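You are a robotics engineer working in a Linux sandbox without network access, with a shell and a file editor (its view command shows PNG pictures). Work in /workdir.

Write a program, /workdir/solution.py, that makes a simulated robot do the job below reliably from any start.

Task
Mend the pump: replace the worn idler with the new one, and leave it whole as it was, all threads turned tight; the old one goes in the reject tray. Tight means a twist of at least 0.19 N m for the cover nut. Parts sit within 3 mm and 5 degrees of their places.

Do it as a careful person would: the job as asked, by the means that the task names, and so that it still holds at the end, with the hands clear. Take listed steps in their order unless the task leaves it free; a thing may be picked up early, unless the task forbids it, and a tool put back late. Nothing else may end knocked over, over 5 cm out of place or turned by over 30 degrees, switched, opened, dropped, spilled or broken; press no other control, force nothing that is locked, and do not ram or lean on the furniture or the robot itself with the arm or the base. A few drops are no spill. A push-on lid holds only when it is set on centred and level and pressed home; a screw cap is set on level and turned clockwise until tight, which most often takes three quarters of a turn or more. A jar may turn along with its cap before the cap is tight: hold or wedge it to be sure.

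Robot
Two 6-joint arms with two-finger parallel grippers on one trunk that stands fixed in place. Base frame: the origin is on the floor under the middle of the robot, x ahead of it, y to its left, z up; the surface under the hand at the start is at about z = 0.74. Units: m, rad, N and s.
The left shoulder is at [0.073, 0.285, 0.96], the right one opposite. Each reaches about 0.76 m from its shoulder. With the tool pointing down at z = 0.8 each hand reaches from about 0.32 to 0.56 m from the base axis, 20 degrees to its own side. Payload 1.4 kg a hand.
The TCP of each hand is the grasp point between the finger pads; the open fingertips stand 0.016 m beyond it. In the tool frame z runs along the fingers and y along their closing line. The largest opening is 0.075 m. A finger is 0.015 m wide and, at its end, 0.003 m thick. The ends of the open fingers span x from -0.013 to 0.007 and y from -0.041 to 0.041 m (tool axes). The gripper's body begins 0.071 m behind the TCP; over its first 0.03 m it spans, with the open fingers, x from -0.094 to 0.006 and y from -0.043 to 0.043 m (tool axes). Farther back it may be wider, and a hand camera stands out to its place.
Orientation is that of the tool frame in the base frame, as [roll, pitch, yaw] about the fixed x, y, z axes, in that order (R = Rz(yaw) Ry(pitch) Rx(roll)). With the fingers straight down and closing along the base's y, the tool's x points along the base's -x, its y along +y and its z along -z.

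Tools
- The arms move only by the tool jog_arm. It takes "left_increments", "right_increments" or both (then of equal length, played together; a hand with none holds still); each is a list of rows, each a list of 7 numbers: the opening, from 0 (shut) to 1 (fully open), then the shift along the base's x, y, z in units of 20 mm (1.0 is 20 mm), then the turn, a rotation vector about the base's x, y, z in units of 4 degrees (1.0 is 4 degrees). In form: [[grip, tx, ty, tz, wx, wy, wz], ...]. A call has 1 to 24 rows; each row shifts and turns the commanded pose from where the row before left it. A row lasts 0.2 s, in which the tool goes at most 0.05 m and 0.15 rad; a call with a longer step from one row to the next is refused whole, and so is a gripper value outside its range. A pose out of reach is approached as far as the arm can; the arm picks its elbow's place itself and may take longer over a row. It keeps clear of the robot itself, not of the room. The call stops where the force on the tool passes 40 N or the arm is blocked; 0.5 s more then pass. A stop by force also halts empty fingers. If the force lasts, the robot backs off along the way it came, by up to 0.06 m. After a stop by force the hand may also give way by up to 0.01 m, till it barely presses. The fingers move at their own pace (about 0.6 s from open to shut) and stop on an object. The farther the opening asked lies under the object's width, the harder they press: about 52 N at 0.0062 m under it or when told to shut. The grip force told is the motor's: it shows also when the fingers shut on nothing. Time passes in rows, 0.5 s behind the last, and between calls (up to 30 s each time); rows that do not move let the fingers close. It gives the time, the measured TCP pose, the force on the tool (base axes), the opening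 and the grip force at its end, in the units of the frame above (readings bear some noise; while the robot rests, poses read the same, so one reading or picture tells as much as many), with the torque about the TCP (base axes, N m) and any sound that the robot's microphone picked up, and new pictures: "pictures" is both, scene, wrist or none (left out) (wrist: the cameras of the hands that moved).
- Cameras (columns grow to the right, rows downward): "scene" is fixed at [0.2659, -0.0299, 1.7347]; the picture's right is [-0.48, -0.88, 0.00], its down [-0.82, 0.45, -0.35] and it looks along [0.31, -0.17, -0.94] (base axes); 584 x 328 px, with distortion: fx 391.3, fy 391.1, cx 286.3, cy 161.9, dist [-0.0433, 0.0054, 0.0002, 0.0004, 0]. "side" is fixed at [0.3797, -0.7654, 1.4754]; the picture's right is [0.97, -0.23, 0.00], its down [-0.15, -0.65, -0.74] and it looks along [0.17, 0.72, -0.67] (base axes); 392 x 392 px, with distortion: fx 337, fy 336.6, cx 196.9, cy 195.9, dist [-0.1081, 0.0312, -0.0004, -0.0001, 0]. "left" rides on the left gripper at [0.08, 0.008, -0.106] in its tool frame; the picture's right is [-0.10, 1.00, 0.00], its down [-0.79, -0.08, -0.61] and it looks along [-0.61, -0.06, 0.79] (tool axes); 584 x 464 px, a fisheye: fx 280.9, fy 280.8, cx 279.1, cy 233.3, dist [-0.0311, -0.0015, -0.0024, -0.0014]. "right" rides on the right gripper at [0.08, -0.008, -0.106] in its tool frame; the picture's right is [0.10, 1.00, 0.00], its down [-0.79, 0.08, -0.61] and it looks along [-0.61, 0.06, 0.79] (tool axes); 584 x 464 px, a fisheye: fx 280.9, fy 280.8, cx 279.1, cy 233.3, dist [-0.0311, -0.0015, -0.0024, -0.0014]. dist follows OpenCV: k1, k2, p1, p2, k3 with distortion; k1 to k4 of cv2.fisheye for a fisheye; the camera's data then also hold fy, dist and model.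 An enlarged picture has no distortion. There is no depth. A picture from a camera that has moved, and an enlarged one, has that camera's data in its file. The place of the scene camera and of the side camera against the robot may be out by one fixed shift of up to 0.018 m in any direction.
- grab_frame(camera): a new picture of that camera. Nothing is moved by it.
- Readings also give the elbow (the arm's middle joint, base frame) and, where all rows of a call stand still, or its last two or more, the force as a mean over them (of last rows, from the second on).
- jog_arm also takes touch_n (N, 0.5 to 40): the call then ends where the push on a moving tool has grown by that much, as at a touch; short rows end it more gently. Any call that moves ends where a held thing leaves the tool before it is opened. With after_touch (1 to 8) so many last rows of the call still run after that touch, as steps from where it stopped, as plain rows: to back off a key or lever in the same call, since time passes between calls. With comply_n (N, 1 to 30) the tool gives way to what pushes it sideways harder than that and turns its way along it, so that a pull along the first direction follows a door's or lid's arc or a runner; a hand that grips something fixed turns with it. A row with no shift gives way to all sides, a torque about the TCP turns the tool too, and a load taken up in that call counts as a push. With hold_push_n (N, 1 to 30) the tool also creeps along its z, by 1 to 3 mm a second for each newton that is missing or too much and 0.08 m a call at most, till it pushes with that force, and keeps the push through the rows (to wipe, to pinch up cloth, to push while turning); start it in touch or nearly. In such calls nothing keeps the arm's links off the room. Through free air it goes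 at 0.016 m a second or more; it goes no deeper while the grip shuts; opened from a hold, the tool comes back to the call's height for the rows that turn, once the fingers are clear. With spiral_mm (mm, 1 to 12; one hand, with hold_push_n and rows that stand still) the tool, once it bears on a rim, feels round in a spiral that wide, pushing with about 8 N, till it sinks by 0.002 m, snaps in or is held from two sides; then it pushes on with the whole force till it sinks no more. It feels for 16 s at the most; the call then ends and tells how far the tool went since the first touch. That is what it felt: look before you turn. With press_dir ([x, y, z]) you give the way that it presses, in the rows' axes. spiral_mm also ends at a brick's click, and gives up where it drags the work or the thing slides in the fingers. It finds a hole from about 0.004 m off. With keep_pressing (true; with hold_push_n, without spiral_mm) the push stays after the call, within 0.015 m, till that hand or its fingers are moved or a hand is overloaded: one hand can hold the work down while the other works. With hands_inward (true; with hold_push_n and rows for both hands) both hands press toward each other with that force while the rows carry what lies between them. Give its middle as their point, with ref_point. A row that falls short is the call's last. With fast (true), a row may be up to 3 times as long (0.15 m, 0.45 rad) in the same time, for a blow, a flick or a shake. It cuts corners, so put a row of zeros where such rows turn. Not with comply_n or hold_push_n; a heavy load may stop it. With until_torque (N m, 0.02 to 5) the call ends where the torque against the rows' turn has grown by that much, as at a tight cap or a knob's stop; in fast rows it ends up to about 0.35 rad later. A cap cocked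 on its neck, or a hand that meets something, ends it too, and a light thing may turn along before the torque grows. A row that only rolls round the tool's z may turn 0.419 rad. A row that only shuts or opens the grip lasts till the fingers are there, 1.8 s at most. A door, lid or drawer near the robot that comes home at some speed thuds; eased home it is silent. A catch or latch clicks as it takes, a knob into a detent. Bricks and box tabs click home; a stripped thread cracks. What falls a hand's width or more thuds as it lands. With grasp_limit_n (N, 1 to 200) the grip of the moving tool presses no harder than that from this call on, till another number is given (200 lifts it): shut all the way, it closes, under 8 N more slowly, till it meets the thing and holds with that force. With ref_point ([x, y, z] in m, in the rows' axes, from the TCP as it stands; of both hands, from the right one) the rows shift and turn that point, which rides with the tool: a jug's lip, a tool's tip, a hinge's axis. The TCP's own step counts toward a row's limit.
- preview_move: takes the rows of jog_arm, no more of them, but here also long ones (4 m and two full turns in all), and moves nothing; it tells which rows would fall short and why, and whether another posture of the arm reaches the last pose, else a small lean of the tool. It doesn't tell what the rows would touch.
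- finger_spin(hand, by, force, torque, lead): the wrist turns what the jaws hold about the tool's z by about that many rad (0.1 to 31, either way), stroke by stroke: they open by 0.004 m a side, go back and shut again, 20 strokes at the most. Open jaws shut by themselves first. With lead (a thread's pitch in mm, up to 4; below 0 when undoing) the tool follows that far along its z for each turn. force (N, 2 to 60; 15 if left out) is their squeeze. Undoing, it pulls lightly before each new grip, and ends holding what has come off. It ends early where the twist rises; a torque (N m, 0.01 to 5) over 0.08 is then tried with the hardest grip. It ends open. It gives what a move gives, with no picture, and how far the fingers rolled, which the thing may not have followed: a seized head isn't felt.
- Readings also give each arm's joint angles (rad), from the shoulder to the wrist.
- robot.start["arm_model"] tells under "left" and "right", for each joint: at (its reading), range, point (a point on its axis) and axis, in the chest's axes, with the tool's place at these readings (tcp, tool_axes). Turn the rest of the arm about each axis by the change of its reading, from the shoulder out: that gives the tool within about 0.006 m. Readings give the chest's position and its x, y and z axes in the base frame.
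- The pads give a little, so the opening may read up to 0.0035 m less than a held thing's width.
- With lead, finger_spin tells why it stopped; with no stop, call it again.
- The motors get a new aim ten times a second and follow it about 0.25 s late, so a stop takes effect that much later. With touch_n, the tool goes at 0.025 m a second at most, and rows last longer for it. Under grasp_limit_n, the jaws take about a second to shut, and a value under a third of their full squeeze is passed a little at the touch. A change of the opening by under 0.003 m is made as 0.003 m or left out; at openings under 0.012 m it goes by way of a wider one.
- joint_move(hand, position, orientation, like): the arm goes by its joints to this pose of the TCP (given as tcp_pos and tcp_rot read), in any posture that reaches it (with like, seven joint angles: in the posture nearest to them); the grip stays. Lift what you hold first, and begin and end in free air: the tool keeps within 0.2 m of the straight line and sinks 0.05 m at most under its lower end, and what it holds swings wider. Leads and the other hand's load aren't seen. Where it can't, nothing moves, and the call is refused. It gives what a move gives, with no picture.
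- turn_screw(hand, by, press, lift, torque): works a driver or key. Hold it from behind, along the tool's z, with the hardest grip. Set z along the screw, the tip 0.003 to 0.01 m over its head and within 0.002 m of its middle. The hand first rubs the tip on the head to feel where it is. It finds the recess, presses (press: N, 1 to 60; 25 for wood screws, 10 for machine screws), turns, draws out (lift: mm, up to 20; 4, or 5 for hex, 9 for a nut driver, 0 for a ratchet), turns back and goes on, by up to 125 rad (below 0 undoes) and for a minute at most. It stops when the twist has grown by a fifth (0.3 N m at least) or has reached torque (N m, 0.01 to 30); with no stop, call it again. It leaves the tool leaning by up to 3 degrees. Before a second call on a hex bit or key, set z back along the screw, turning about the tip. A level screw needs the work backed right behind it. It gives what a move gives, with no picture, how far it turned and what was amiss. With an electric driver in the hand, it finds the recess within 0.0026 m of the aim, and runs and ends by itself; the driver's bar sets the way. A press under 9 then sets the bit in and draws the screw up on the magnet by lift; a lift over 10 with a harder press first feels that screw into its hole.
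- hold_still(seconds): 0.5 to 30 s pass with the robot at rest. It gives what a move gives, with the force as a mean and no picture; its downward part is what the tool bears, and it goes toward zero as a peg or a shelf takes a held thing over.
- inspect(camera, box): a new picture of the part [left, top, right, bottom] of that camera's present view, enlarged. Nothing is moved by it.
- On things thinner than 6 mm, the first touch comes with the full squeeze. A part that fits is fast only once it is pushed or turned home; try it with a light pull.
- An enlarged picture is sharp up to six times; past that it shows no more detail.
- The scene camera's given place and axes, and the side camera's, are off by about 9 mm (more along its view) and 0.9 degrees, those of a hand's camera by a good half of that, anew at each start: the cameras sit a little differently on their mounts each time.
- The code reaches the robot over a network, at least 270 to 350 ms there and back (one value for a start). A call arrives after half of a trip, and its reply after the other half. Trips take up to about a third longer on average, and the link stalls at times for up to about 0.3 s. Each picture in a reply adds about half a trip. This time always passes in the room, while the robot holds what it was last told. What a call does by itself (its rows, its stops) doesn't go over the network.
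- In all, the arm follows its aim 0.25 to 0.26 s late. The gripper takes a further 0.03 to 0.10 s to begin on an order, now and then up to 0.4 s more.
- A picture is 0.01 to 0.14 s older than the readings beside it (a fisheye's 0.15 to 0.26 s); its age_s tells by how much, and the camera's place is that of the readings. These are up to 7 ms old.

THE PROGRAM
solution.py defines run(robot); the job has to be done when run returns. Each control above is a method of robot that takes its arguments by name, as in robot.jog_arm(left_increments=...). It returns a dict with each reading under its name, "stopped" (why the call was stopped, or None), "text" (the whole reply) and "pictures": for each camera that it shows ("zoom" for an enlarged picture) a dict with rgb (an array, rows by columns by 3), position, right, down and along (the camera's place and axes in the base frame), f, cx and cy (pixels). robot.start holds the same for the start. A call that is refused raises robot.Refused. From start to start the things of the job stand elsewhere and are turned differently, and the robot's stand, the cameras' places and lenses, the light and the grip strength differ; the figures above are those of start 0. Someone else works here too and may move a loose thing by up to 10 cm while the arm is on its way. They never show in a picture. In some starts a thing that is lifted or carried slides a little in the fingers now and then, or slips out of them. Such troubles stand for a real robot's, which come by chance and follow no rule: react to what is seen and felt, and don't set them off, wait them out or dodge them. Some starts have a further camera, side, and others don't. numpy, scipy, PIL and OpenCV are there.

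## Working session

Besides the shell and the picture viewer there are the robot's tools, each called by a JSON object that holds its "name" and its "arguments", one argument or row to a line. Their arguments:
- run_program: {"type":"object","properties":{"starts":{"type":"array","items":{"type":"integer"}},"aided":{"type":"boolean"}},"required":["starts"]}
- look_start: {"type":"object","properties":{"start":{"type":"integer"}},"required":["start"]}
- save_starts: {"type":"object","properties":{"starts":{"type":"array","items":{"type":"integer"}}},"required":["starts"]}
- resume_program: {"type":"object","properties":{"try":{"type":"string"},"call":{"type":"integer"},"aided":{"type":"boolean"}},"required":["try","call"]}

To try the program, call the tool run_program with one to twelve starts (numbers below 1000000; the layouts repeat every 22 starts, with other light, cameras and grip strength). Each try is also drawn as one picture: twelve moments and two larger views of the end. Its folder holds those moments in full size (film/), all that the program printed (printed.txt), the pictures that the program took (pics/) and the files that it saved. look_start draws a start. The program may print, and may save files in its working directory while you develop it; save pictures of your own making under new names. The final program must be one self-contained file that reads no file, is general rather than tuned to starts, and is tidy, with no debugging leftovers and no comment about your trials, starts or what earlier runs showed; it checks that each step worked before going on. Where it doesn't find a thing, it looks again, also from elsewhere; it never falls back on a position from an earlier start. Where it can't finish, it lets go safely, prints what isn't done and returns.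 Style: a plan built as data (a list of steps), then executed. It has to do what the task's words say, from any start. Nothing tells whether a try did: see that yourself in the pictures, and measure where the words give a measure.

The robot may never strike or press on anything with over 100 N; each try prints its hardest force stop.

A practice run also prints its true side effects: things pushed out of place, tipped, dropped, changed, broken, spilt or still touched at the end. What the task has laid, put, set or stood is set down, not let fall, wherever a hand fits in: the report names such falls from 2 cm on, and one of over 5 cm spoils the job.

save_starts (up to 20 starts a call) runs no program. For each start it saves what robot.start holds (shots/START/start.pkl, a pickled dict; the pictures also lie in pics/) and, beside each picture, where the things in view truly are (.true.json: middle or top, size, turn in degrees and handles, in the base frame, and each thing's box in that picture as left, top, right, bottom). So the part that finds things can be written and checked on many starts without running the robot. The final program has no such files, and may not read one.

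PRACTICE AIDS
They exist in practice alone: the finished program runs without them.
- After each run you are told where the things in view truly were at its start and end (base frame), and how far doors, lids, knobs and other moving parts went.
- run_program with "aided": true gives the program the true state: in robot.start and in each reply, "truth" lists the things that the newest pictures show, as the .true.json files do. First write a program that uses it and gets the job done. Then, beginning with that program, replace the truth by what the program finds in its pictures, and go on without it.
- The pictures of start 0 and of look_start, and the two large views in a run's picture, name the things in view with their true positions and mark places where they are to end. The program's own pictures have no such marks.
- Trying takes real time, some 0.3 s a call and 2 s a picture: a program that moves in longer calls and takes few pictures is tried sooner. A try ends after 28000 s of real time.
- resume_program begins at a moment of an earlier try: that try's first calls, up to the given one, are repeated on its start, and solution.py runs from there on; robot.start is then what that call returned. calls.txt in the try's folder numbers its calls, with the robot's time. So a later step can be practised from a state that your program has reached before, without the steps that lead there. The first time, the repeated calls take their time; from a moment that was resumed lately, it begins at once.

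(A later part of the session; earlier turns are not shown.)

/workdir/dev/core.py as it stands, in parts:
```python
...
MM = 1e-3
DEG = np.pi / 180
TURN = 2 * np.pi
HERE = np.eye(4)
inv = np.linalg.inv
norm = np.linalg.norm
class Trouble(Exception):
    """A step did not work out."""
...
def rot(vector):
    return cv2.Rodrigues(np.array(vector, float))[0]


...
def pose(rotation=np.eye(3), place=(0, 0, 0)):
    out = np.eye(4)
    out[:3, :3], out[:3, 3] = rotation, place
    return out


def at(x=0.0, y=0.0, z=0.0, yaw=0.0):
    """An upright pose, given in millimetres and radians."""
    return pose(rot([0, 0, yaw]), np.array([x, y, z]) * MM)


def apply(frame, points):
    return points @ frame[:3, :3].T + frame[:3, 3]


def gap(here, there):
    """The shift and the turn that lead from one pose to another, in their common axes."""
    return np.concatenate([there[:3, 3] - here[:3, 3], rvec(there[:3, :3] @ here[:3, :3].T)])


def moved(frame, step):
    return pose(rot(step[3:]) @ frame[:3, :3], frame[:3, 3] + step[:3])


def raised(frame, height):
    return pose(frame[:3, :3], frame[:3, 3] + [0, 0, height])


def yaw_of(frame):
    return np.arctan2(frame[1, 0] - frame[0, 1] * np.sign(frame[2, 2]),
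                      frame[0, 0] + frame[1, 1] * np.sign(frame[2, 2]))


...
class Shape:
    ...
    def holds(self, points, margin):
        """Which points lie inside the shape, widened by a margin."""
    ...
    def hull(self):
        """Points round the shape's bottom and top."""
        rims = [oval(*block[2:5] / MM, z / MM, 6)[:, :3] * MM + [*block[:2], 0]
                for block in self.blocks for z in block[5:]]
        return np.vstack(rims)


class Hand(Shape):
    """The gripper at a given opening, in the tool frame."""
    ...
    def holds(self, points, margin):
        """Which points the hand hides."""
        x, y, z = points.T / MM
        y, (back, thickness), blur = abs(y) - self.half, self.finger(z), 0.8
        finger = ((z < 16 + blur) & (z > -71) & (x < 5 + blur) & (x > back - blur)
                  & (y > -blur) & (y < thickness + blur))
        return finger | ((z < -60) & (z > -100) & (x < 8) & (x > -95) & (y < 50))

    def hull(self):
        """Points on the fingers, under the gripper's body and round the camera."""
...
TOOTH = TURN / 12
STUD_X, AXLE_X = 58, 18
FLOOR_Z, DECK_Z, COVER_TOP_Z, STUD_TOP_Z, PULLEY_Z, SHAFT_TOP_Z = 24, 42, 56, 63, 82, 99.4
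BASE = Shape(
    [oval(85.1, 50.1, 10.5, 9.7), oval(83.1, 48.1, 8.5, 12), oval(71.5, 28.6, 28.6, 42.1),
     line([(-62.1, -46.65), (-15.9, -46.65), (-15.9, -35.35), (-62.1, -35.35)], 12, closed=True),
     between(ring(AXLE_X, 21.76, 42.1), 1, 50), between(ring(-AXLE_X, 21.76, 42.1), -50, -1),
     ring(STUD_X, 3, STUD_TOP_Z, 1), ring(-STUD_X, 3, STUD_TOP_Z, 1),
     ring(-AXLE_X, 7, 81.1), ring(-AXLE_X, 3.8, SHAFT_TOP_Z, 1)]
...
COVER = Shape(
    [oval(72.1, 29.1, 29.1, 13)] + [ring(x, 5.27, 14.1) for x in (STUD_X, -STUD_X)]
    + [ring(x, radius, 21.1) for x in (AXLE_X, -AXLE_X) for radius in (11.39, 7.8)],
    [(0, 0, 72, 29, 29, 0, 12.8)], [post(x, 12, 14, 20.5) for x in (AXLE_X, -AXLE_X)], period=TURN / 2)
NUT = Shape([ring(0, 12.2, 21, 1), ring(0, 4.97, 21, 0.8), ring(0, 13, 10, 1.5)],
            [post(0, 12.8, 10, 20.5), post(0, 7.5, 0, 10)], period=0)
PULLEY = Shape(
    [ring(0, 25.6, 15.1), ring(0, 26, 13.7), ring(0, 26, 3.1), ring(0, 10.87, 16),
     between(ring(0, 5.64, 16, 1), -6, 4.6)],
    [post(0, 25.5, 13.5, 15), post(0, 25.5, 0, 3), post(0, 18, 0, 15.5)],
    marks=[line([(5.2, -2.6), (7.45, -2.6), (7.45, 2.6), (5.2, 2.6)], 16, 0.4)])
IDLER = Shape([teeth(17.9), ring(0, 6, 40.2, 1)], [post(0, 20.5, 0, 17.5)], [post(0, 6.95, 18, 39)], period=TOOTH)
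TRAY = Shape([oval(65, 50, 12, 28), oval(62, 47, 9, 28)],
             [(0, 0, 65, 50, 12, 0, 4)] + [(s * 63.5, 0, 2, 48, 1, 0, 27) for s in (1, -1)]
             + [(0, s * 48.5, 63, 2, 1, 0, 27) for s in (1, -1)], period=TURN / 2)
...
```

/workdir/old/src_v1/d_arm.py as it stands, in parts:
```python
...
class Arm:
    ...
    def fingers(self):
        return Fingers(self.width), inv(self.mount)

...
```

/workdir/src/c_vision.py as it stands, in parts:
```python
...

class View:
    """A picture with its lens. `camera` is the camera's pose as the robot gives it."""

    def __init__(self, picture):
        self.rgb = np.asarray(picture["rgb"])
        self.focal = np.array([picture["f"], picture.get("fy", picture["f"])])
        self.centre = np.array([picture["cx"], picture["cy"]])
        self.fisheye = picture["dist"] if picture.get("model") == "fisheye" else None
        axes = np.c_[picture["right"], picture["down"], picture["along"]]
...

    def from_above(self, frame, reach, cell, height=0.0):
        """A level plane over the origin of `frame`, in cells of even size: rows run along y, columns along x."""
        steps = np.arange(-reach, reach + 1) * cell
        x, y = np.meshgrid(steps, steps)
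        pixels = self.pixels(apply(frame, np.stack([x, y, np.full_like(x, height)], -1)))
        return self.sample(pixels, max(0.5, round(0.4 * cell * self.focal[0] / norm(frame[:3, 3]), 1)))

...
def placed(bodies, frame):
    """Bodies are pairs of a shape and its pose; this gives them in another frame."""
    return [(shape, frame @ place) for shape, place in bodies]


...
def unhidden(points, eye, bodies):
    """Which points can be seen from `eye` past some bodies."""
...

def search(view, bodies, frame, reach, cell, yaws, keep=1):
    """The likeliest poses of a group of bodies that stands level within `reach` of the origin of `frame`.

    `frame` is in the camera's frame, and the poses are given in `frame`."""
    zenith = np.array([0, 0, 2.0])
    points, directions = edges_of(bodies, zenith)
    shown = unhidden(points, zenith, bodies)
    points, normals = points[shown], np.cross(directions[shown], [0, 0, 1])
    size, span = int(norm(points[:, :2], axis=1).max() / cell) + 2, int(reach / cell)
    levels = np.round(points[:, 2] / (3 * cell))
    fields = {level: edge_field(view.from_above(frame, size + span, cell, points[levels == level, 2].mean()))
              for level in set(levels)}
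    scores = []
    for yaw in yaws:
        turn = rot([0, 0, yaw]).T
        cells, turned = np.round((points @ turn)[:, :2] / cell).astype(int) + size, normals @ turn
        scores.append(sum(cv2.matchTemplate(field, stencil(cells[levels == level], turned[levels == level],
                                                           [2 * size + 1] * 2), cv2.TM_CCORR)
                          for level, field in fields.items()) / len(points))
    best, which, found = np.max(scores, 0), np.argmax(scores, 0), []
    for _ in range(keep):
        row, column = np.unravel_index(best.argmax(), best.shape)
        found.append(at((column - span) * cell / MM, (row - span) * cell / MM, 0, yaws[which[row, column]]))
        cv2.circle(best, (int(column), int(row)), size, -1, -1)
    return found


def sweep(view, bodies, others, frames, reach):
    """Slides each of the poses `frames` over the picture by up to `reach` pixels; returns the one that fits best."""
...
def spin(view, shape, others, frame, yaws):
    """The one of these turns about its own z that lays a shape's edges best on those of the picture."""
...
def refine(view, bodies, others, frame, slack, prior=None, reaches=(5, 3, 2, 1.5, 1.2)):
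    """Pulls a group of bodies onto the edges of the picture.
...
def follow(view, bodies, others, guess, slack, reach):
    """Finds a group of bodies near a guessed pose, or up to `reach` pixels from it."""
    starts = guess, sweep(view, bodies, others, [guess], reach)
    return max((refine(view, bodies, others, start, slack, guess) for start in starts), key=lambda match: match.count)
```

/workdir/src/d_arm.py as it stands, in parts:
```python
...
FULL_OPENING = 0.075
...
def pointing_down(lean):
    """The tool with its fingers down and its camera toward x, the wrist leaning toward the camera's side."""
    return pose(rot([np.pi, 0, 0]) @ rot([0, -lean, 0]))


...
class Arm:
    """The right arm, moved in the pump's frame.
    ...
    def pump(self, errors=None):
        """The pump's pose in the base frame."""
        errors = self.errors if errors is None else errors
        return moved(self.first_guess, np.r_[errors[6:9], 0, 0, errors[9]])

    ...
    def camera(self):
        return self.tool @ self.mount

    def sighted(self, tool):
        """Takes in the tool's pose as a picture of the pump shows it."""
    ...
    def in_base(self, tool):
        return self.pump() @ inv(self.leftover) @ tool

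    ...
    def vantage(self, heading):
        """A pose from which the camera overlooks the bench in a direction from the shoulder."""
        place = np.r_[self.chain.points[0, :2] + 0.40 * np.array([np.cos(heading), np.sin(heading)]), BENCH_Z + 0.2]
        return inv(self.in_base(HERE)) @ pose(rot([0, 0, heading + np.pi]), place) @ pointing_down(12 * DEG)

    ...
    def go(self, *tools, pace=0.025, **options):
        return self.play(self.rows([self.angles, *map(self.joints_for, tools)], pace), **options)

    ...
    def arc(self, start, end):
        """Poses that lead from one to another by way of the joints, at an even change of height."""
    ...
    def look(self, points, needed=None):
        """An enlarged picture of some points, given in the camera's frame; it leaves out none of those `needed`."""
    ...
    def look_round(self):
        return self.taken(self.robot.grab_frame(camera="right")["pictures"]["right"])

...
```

View /workdir/dev/m1.png

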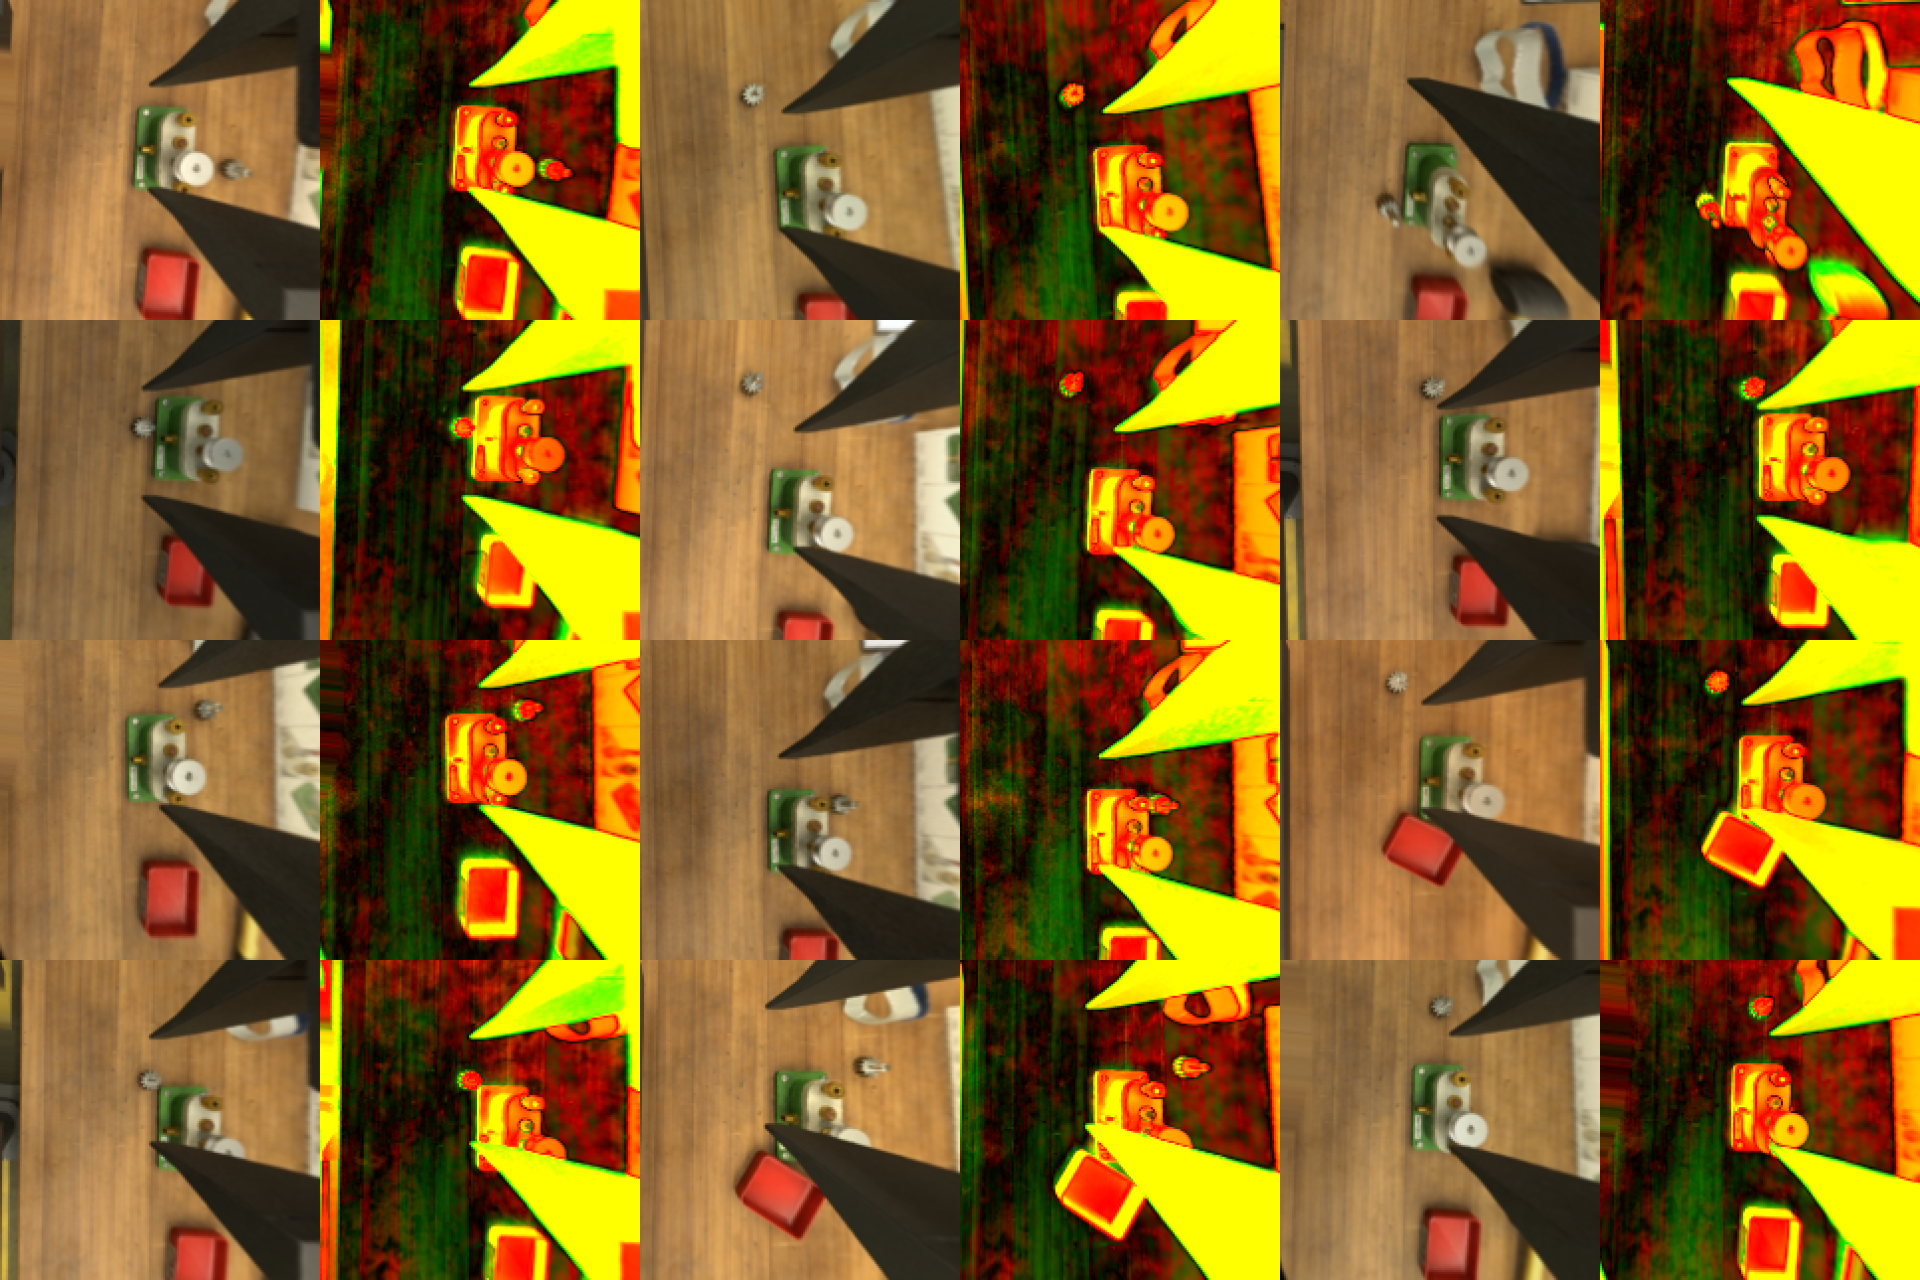

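```bash
cd /workdir && python3 - <<'E'
import re
s=open('src/c_vision.py').read()
s=s.replace('''def search(view, bodies, frame, reach, cell, yaws, keep=1):
    """The likeliest poses of a group of bodies that stands level within `reach` of the origin of `frame`.

    `frame` is in the camera's frame, and the poses are given in `frame`."""''','''def search(view, bodies, frame, reach, cell, yaws, keep=1, allowed=None):
    """The likeliest poses of a group of bodies that stands level within `reach` of the origin of `frame`.

    `frame` is in the camera's frame. The poses are given in `frame`, at places that `allowed` does not rule out."""''')
s=s.replace('''    for _ in range(keep):
        row, column = np.unravel_index(best.argmax(), best.shape)
''','''    if allowed:
        best[~allowed(grid(span, cell))] = -1
    while len(found) < keep and best.max() > -1:
        row, column = np.unravel_index(best.argmax(), best.shape)
''')
s=s.replace('''        steps = np.arange(-reach, reach + 1) * cell
        x, y = np.meshgrid(steps, steps)
        pixels = self.pixels(apply(frame, np.stack([x, y, np.full_like(x, height)], -1)))
''','''        pixels = self.pixels(apply(frame, grid(span, cell, height)))
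''').replace('def from_above(self, frame, reach, cell, height=0.0):','def from_above(self, frame, span, cell, height=0.0):').replace('''"""A level plane over the origin of `frame`, in cells of even size: rows run along y, columns along x."""''','''"""The picture of a level grid over the origin of `frame`."""''')
s=s.replace('''class View:''','''def grid(span, cell, height=0.0):
    """A square of points round the origin: rows run along y, columns along x."""
    x, y = np.meshgrid(*[np.arange(-span, span + 1) * cell] * 2)
    return np.stack([x, y, np.full_like(x, height)], -1)


class View:''')
s+='''def grown(mask, cells):
    return cv2.dilate(mask.astype(np.uint8), cv2.getStructuringElement(cv2.MORPH_ELLIPSE, (2 * cells + 1,) * 2)) > 0


class Bench:
    """A map of where the bench was last seen bare, and where something unknown stood on it."""

    CELL, SPAN = 5 * MM, 80

    def __init__(self):
        self.cells = grid(self.SPAN, self.CELL)
        self.bare = np.zeros(self.cells.shape[:2], bool)
        self.strange = self.bare.copy()

    def update(self, view, camera, known):
        points = apply(inv(camera), self.cells.reshape(-1, 3))
        pixels = view.pixels(points)
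        shown = ((pixels > 2) & (pixels < view.size - 3)).all(1) & (norm(pixels - view.centre, axis=1) < 270)
        shown &= norm(points, axis=1) < 2 * camera[2, 3]
        shown[shown] = unhidden(points[shown], np.zeros(3), known)
        shown = ~grown(~shown.reshape(self.bare.shape), 1)
        colour = view.from_above(inv(camera), self.SPAN, self.CELL)
        light = colour.sum(2)
        hue = colour / light[..., None]
        odd = ((norm(hue - np.median(hue[shown], 0), axis=2) > 0.022)
               | (abs(np.log(light / np.median(light[shown]))) > 0.3))
        self.bare[shown], self.strange[shown] = ~odd[shown], odd[shown]

    def lookup(self, layer, points):
        index = np.clip(np.round(points[..., :2] / self.CELL).astype(int) + self.SPAN, 0, 2 * self.SPAN)
        return layer[index[..., 1], index[..., 0]]

    def clearance(self, bodies):
        """For each cell, the distance to the nearest one that is not bare or that one of these bodies stands on."""
        free = self.bare.copy()
        for shape, place in bodies:
            free &= ~shape.holds(apply(inv(place), self.cells.reshape(-1, 3) + [0, 0, place[2, 3] + MM]),
                                 self.CELL).reshape(free.shape)
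        return cv2.distanceTransform(free.astype(np.uint8), cv2.DIST_L2, 5) * self.CELL


'''
open('src/c_vision.py','w').write(s)
E
cat > src/e_job.py <<'E'
# ---------------------------------------------------------------- the job

PITCH = 1.25 * MM
TIGHT = 0.25
LEANS = {10 * DEG: 0, 0: 0.15, 20 * DEG: 0.5, 30 * DEG: 1.5}
YAWS = np.arange(24) * 15 * DEG
HEADINGS = np.array([15, -15, 45, 0, 30, -35]) * DEG
PAD = at(2.5, 0, -9)
PUMP_SLACK = [5 * MM] * 3 + [1 * DEG] * 3
WIDE_SLACK = [30 * MM] * 3 + [6 * DEG] * 3


class Astray(Trouble):
    """A thing is not where it was thought to be."""


class Part:
    """A thing and where it is. Lengths are given in millimetres, the squeeze in newtons.

    The fingers take it at the height `hold`, where it is `width` across. Going down to its seat, it first meets the
    pump when its underside is at the height `entry`."""

    def __init__(self, name, shape, seat=None, hold=0, width=0, squeeze=0, entry=0, seated=True):
        self.name, self.shape, self.seat, self.squeeze = name, shape, seat, squeeze
        self.hold, self.width, self.entry = hold * MM, width * MM, entry * MM
        self.opening = min(self.width + 20 * MM, FULL_OPENING)
        self.seated, self.place = seated, seat if seated else None

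    def grip(self, yaw, lean):
        """The tool's pose in the part's frame."""
        return raised(at(yaw=yaw), self.hold) @ pointing_down(lean) @ PAD

    def turns(self):
        """The turns that leave the part as it is."""
        return YAWS if self.shape is NUT else np.arange(12) * TOOTH if self.shape is IDLER else [0]

    def slack(self, across, up, tilt, turn):
        return [across * MM, across * MM, up * MM, tilt * DEG, tilt * DEG, (turn if self.shape.period else 1e-3) * DEG]


class Job:
    def __init__(self, robot):
        self.robot, self.arm, self.bench = robot, Arm(robot), Bench()
        self.parts = {part.name: part for part in (
            Part("housing", BASE, HERE),
            Part("tray", TRAY, seated=False),
            Part("pulley", PULLEY, at(-AXLE_X, 0, PULLEY_Z), 9.5, 51, 45, SHAFT_TOP_Z),
            Part("first nut", NUT, at(STUD_X, 0, COVER_TOP_Z), 15, 25, 35, STUD_TOP_Z),
            Part("second nut", NUT, at(-STUD_X, 0, COVER_TOP_Z), 15, 25, 35, STUD_TOP_Z),
            Part("cover", COVER, at(0, 0, DECK_Z), 11, 57.5, 60, SHAFT_TOP_Z),
            Part("worn idler", IDLER, at(AXLE_X, 0, FLOOR_Z, TOOTH / 2), 30, 13, 45, DECK_Z),
            Part("new idler", IDLER, at(AXLE_X, 0, FLOOR_Z, TOOTH / 2), 30, 13, 45, DECK_Z, seated=False))}
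        self.held, self.in_hand = None, None

    # ------------------------------------------------------------ looking

    def bodies(self, *but):
        """All that is known to stand on the bench or to sit in the pump."""
        return [(part.shape, part.place) for part in self.parts.values()
                if part.place is not None and part not in but]

    def in_the_way(self, *but):
        """All that may hide something, in the camera's frame."""
        hand = [(Hand(self.arm.width), HERE)]
        if self.held and self.held not in but:
            hand.append((self.held.shape, self.in_hand))
        return placed(self.bodies(*but), inv(self.arm.camera)) + placed(hand, inv(self.arm.mount))

    def landmarks(self, *but):
        return [part for part in self.parts.values() if part.seated and part.shape is not IDLER and part not in but]

    def see(self, loose=None):
        """Looks at the pump, but for a `loose` part of it, and at what the hand holds. Returns the picture."""
        arm = self.arm
        near = self.in_hand if self.held else None if loose is None else inv(arm.tool) @ loose.place
        needed = None if near is None else apply(inv(arm.mount) @ near, (self.held or loose).shape.points)
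        view = arm.look(apply(inv(arm.camera), BASE.points), needed)
        if self.held:
            self.see_held(view)
        fixed = self.landmarks(loose)
        bodies, others, guess = [(p.shape, p.place) for p in fixed], self.in_the_way(*fixed), inv(arm.camera)
        match = follow(view, bodies, others, guess, PUMP_SLACK, 24)
        if match.support < 0.75:
            match = max(match, self.seek(view, bodies, others, guess), key=lambda m: m.count)
        if match.support < 0.6 or match.count < 80:
            raise Trouble("the pump does not look as it should")
        arm.sighted(inv(arm.mount @ match.frame))
        return view

    @staticmethod
    def seek(view, bodies, others, guess):
        """Finds the pump in a picture where its pose is only roughly known."""
        frames = [pose(guess[:3, :3], guess[:3, 3] * scale) @ at(yaw=yaw * DEG)
                  for scale in (0.94, 0.97, 1, 1.03, 1.06) for yaw in (-6, -3, 0, 3, 6)]
        match = refine(view, bodies, others, sweep(view, bodies, others, frames, 90), WIDE_SLACK,
                       reaches=(8, 6, 4, 3, 2, 1.5, 1.2))
        return follow(view, bodies, others, match.frame, WIDE_SLACK, 10)

    def see_held(self, view):
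        """Finds how the part sits in the fingers."""
        part, arm = self.held, self.arm
        body, others, guess = [(part.shape, HERE)], self.in_the_way(part), inv(arm.mount) @ self.in_hand
        slack = part.slack(2, 2, 2, 2)
        match = follow(view, body, others, guess, slack, 40)
        if part.shape.marks:
            turned = spin(view, part.shape.marks, others, match.frame, np.arange(-20, 20.1, 0.5) * DEG)
            match.frame = turned
        if match.support > 0.55:
            self.in_hand = arm.mount @ match.frame
        return match

    def examine(self, part, guess, reach=25 * MM):
        """Looks closely for a part that stands near a pose, and notes where it is. Tells whether it is there."""
        arm, shape = self.arm, part.shape
        size = shape.high[0] + reach
        view = arm.look(apply(inv(arm.camera) @ guess, np.vstack([grid(1, size, z).reshape(-1, 3)
                                                                  for z in (0, shape.high[2])])))
        frame, body, others = inv(arm.camera) @ guess, [(shape, HERE)], self.in_the_way(part)
        cell = max(0.5 * MM, shape.high[0] / 80)
        yaws = [0] if shape in (NUT, PULLEY) else np.arange(-15, 15, 2) * DEG
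        frame = frame @ search(view, body, frame, reach, cell, yaws)[0]
        match = follow(view, body, others, frame, part.slack(10, 2, 0.7, 10 if len(yaws) > 1 else 1e-3), 8)
        if match.support < 0.6 or match.count < 40:
            return False
        if shape.marks:
            match.frame = spin(view, shape.marks, others, match.frame, np.arange(-180, 180, 1.5) * DEG)
        seen = arm.camera @ match.frame
        top = apply(seen, np.array([0, 0, part.hold]))
        part.place = pose(rot([0, 0, yaw_of(seen)]), top - [0, 0, part.hold])
        return True

    def overlook(self, heading):
        """Maps the bench in a direction from the shoulder. Returns the picture."""
        arm = self.arm
        arm.opening = FULL_OPENING
        self.travel(arm.vantage(heading))
        try:
            self.see()
        except Trouble:
            pass
        view = arm.look_round()
        self.bench.update(view, arm.camera, self.in_the_way())
        return view

    def spot(self, part, view):
        """Tries the likeliest places of a part in an overview. Tells whether it is at one of them."""
        shape, strange = part.shape, grown(self.bench.strange, 3)
        yaws = [0] if shape in (NUT, PULLEY) else np.arange(0, shape.period, 5 * DEG)
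        guesses = search(view, [(shape, HERE)], inv(self.arm.camera), 0.36, max(1.2 * MM, shape.high[0] / 28), yaws, 3,
                         lambda points: self.bench.lookup(strange, points))
        return any(self.examine(part, guess, 12 * MM) for guess in guesses)

    def find(self, part):
        """Looks for a loose part from one place after another, first toward where it was."""
        headings = list(HEADINGS)
        if part.place is not None:
            headings.insert(0, self.heading(part.place))
        part.place, part.seated = None, False
        if not any(self.spot(part, self.overlook(heading)) for heading in headings):
            raise Trouble(f"the {part.name} is nowhere to be seen")

    def heading(self, place):
        return self.arm.chain.heading(self.arm.in_base(place)[:3, 3])

    # ------------------------------------------------------------ choosing poses

    def strain(self, tool, part, opening):
        """How badly a pose suits the hand: infinite where it is out of reach or would hit something."""
        room = min(self.arm.room(tool), self.arm.room(raised(tool, max(part.entry + 45 * MM - tool[2, 3], 0.03))))
        if room < 0.04:
            return np.inf
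        points = apply(tool, Hand(opening).hull())
        points = points[points[:, 2] < 105 * MM]
        local = [(shape, apply(inv(place), points)) for shape, place in self.bodies(part)]
        hits = [any(shape.holds(p, margin * MM).any() for shape, p in local) for margin in (2.5, 6, 12)]
        if hits[0] or points[:, 2].min() < -3 * MM:
            return np.inf
        away = (points[:, 2] < 80 * MM) & (norm(points[:, :2] - tool[:2, 3], axis=1) > part.shape.high[0] + 30 * MM)
        return (1.5 * hits[1] + 0.4 * hits[2] + 5 * max(0, 0.15 - room)
                + 2 * self.bench.lookup(self.bench.strange, points[away]).any())

    def easiest(self, options, part, bound=np.inf):
        """Of (cost, tool pose, item), the one that suits best, with its strain added; None if none is under bound."""
        chain, frame = self.arm.chain, self.arm.in_base(HERE)
        rolled = [(cost + 0.1 * roll ** 2, tool, item) for cost, tool, item in options
                  for roll in [chain.roll(frame @ tool)] if abs(roll) < 2.1]
        best = None
        for cost, tool, item in sorted(rolled, key=lambda option: option[0]):
            if cost >= bound:
                break
            cost += self.strain(tool, part, part.opening)
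            if cost < bound:
                best, bound = (cost, tool, item), cost
        return best

    def choose_grip(self, part, goals):
        """The grip that suits best both for taking a part and for bringing it to one of `goals`: (cost, pose)."""
        yaws = [0, np.pi] if part.shape is COVER else YAWS
        options = [(cost, part.place @ part.grip(yaw, lean), part.grip(yaw, lean))
                   for lean, cost in LEANS.items() for yaw in yaws]
        best, bound = None, np.inf
        while True:
            take = self.easiest(options, part, bound)
            if take is None:
                break
            options = [option for option in options if option[2] is not take[2]]
            bring = self.easiest([(cost, goal @ take[2], None) for cost, goal in goals], part, bound - take[0])
            if bring:
                best, bound = take[2], take[0] + bring[0]
                if bring[0] < 0.5:
                    break
        if best is None:
            raise Trouble(f"there is no way to grip the {part.name}")
        return best

    def choose_goal(self, goals):
        """The one of `goals` to which the held part is best brought."""
        best = self.easiest([(cost, goal @ inv(self.in_hand), goal) for cost, goal in goals], self.held)
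        if best is None:
            raise Trouble(f"the {self.held.name} cannot be brought to its place")
        return best[2]

    def free_spots(self, part):
        """Bare places on the bench, the cheaper the more room they leave and the easier they are to reach."""
        clearance = self.bench.clearance(self.bodies(part))
        outline = part.shape.hull()[::3]
        frame, shoulder = self.arm.in_base(HERE), self.arm.chain.points[0]
        spots = []
        for place in self.bench.cells[::3, ::3][clearance[::3, ::3] > 30 * MM]:
            out = norm((apply(frame, place) - shoulder)[:2])
            cost = 3 * norm(place) + 15 * max(0, abs(out - 0.37) - 0.05)
            for yaw in np.arange(8) * TURN / 8 if part.shape is COVER else [0]:
                spot = pose(rot([0, 0, yaw]), place)
                room = self.bench.lookup(clearance, apply(spot, outline)).min()
                if room > 15 * MM and cost < 2:
                    spots.append((cost + 30 * max(0, 55 * MM - room), spot))
        spots = sorted(spots, key=lambda spot: spot[0])[:80 if part.shape is COVER else 8]
        return [(cost - spots[0][0], spot @ at(yaw=yaw)) for cost, spot in spots
                for yaw in ([0] if part.shape is COVER else YAWS)]

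    def tray_spots(self):
        """Places in the tray; the far ones are reached by setting the part down on its rim."""
        tray = self.parts["tray"].place
        out = self.heading(tray) - yaw_of(self.arm.in_base(HERE))
        spots = []
        for x, y in (0, 0), (22, 0), (-22, 0), (22, 10), (22, -10), (-22, 10), (-22, -10):
            for tilt in np.array([0, 12, 24]) * DEG:
                place = apply(tray, np.array([x, y, 4 + 21 * np.sin(tilt)]) * MM)
                tipped = pose(rot(tilt * np.array([np.sin(out), -np.cos(out), 0])), place)
                spots += [(np.hypot(x, y) / 100 + 1.5 * tilt, tipped @ at(yaw=yaw)) for yaw in YAWS]
        return spots

    def stroke(self, nut):
        """The lean with which the hand can turn a nut farthest, and the two ends of that turn."""
        chain, frame, choices = self.arm.chain, self.arm.in_base(HERE), []
        straight = chain.roll(frame @ nut.seat @ nut.grip(0, 0))
        yaws = straight + np.arange(-110, 111, 10) * DEG
        for lean in np.array([10, 15, 20]) * DEG:
            fits = [self.strain(nut.seat @ nut.grip(yaw, lean), nut, nut.opening) < 1.5 for yaw in yaws]
            choices += [(min(b - a, 18) - lean / (2 * DEG) - abs(a + b - 22) / 100, lean, yaws[a], yaws[b])
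                        for a in range(len(yaws)) for b in range(a + 4, min(a + 19, len(yaws))) if all(fits[a:b + 1])]
        if not choices:
            raise Trouble(f"there is no way to turn the {nut.name}")
        return max(choices)[1:]

    # ------------------------------------------------------------ moving

    def travel(self, tool):
        """Goes up, across and down to a pose, high enough to clear all that is known."""
        arm = self.arm
        start, points = arm.tool, Hand(max(arm.opening, arm.width)).hull()
        if self.held:
            points = np.vstack([points, apply(self.in_hand, self.held.shape.hull())])
        for height in np.array([60, 75, 90, 110]) * MM:
            up, over = (raised(end, max(0, height - apply(end, points)[:, 2].min())) for end in (start, tool))
            path = arm.arc(up, over)
            steps = [moved(a, share * gap(a, b)) for a, b in zip([up] + path, path) for share in np.arange(8) / 8]
            swept = np.vstack([apply(raised(step, -10 * MM), points) for step in steps])
            swept = swept[swept[:, 2] < 0.1]
            if not (any(shape.holds(apply(inv(place), swept), 12 * MM).any() for shape, place in self.bodies())
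                    or self.bench.lookup(self.bench.strange, swept[swept[:, 2] < 75 * MM]).any()):
                break
        self.check(arm.go(up, *path, raised(tool, min(over[2, 3] - tool[2, 3], 10 * MM)), tool, pace=0.02))

    def check(self, stopped=None):
        """Makes sure that a move ran through and that the hand still holds what it held."""
        if self.held and self.arm.width < self.held.width - 5 * MM:
            part, self.held = self.held, None
            part.place = at(*(self.arm.tool[:2, 3] / MM))
            raise Astray(f"the {part.name} left the fingers")
        if stopped:
            raise Trouble(f"the arm was stopped: {stopped}")

    def locate(self, part):
        """Finds a part anew from close by."""
        if part.seated:
            self.see()
        elif not self.examine(part, raised(part.place, -part.place[2, 3])):
            raise Astray(f"the {part.name} has been moved")

    def take(self, part, grip):
        """Closes the fingers on a part."""
        arm = self.arm
        arm.opening = part.opening
        hover = part.shape.high[2] - part.hold + 18 * MM
        self.travel(raised(part.place @ grip, hover + 10 * MM))
        self.locate(part)
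        for height, allowed in [(hover, 3 * MM)] * 3, [(4 * MM, 1.2 * MM)] * 4:
            pass
E
echo
```

```text
(no output)
```

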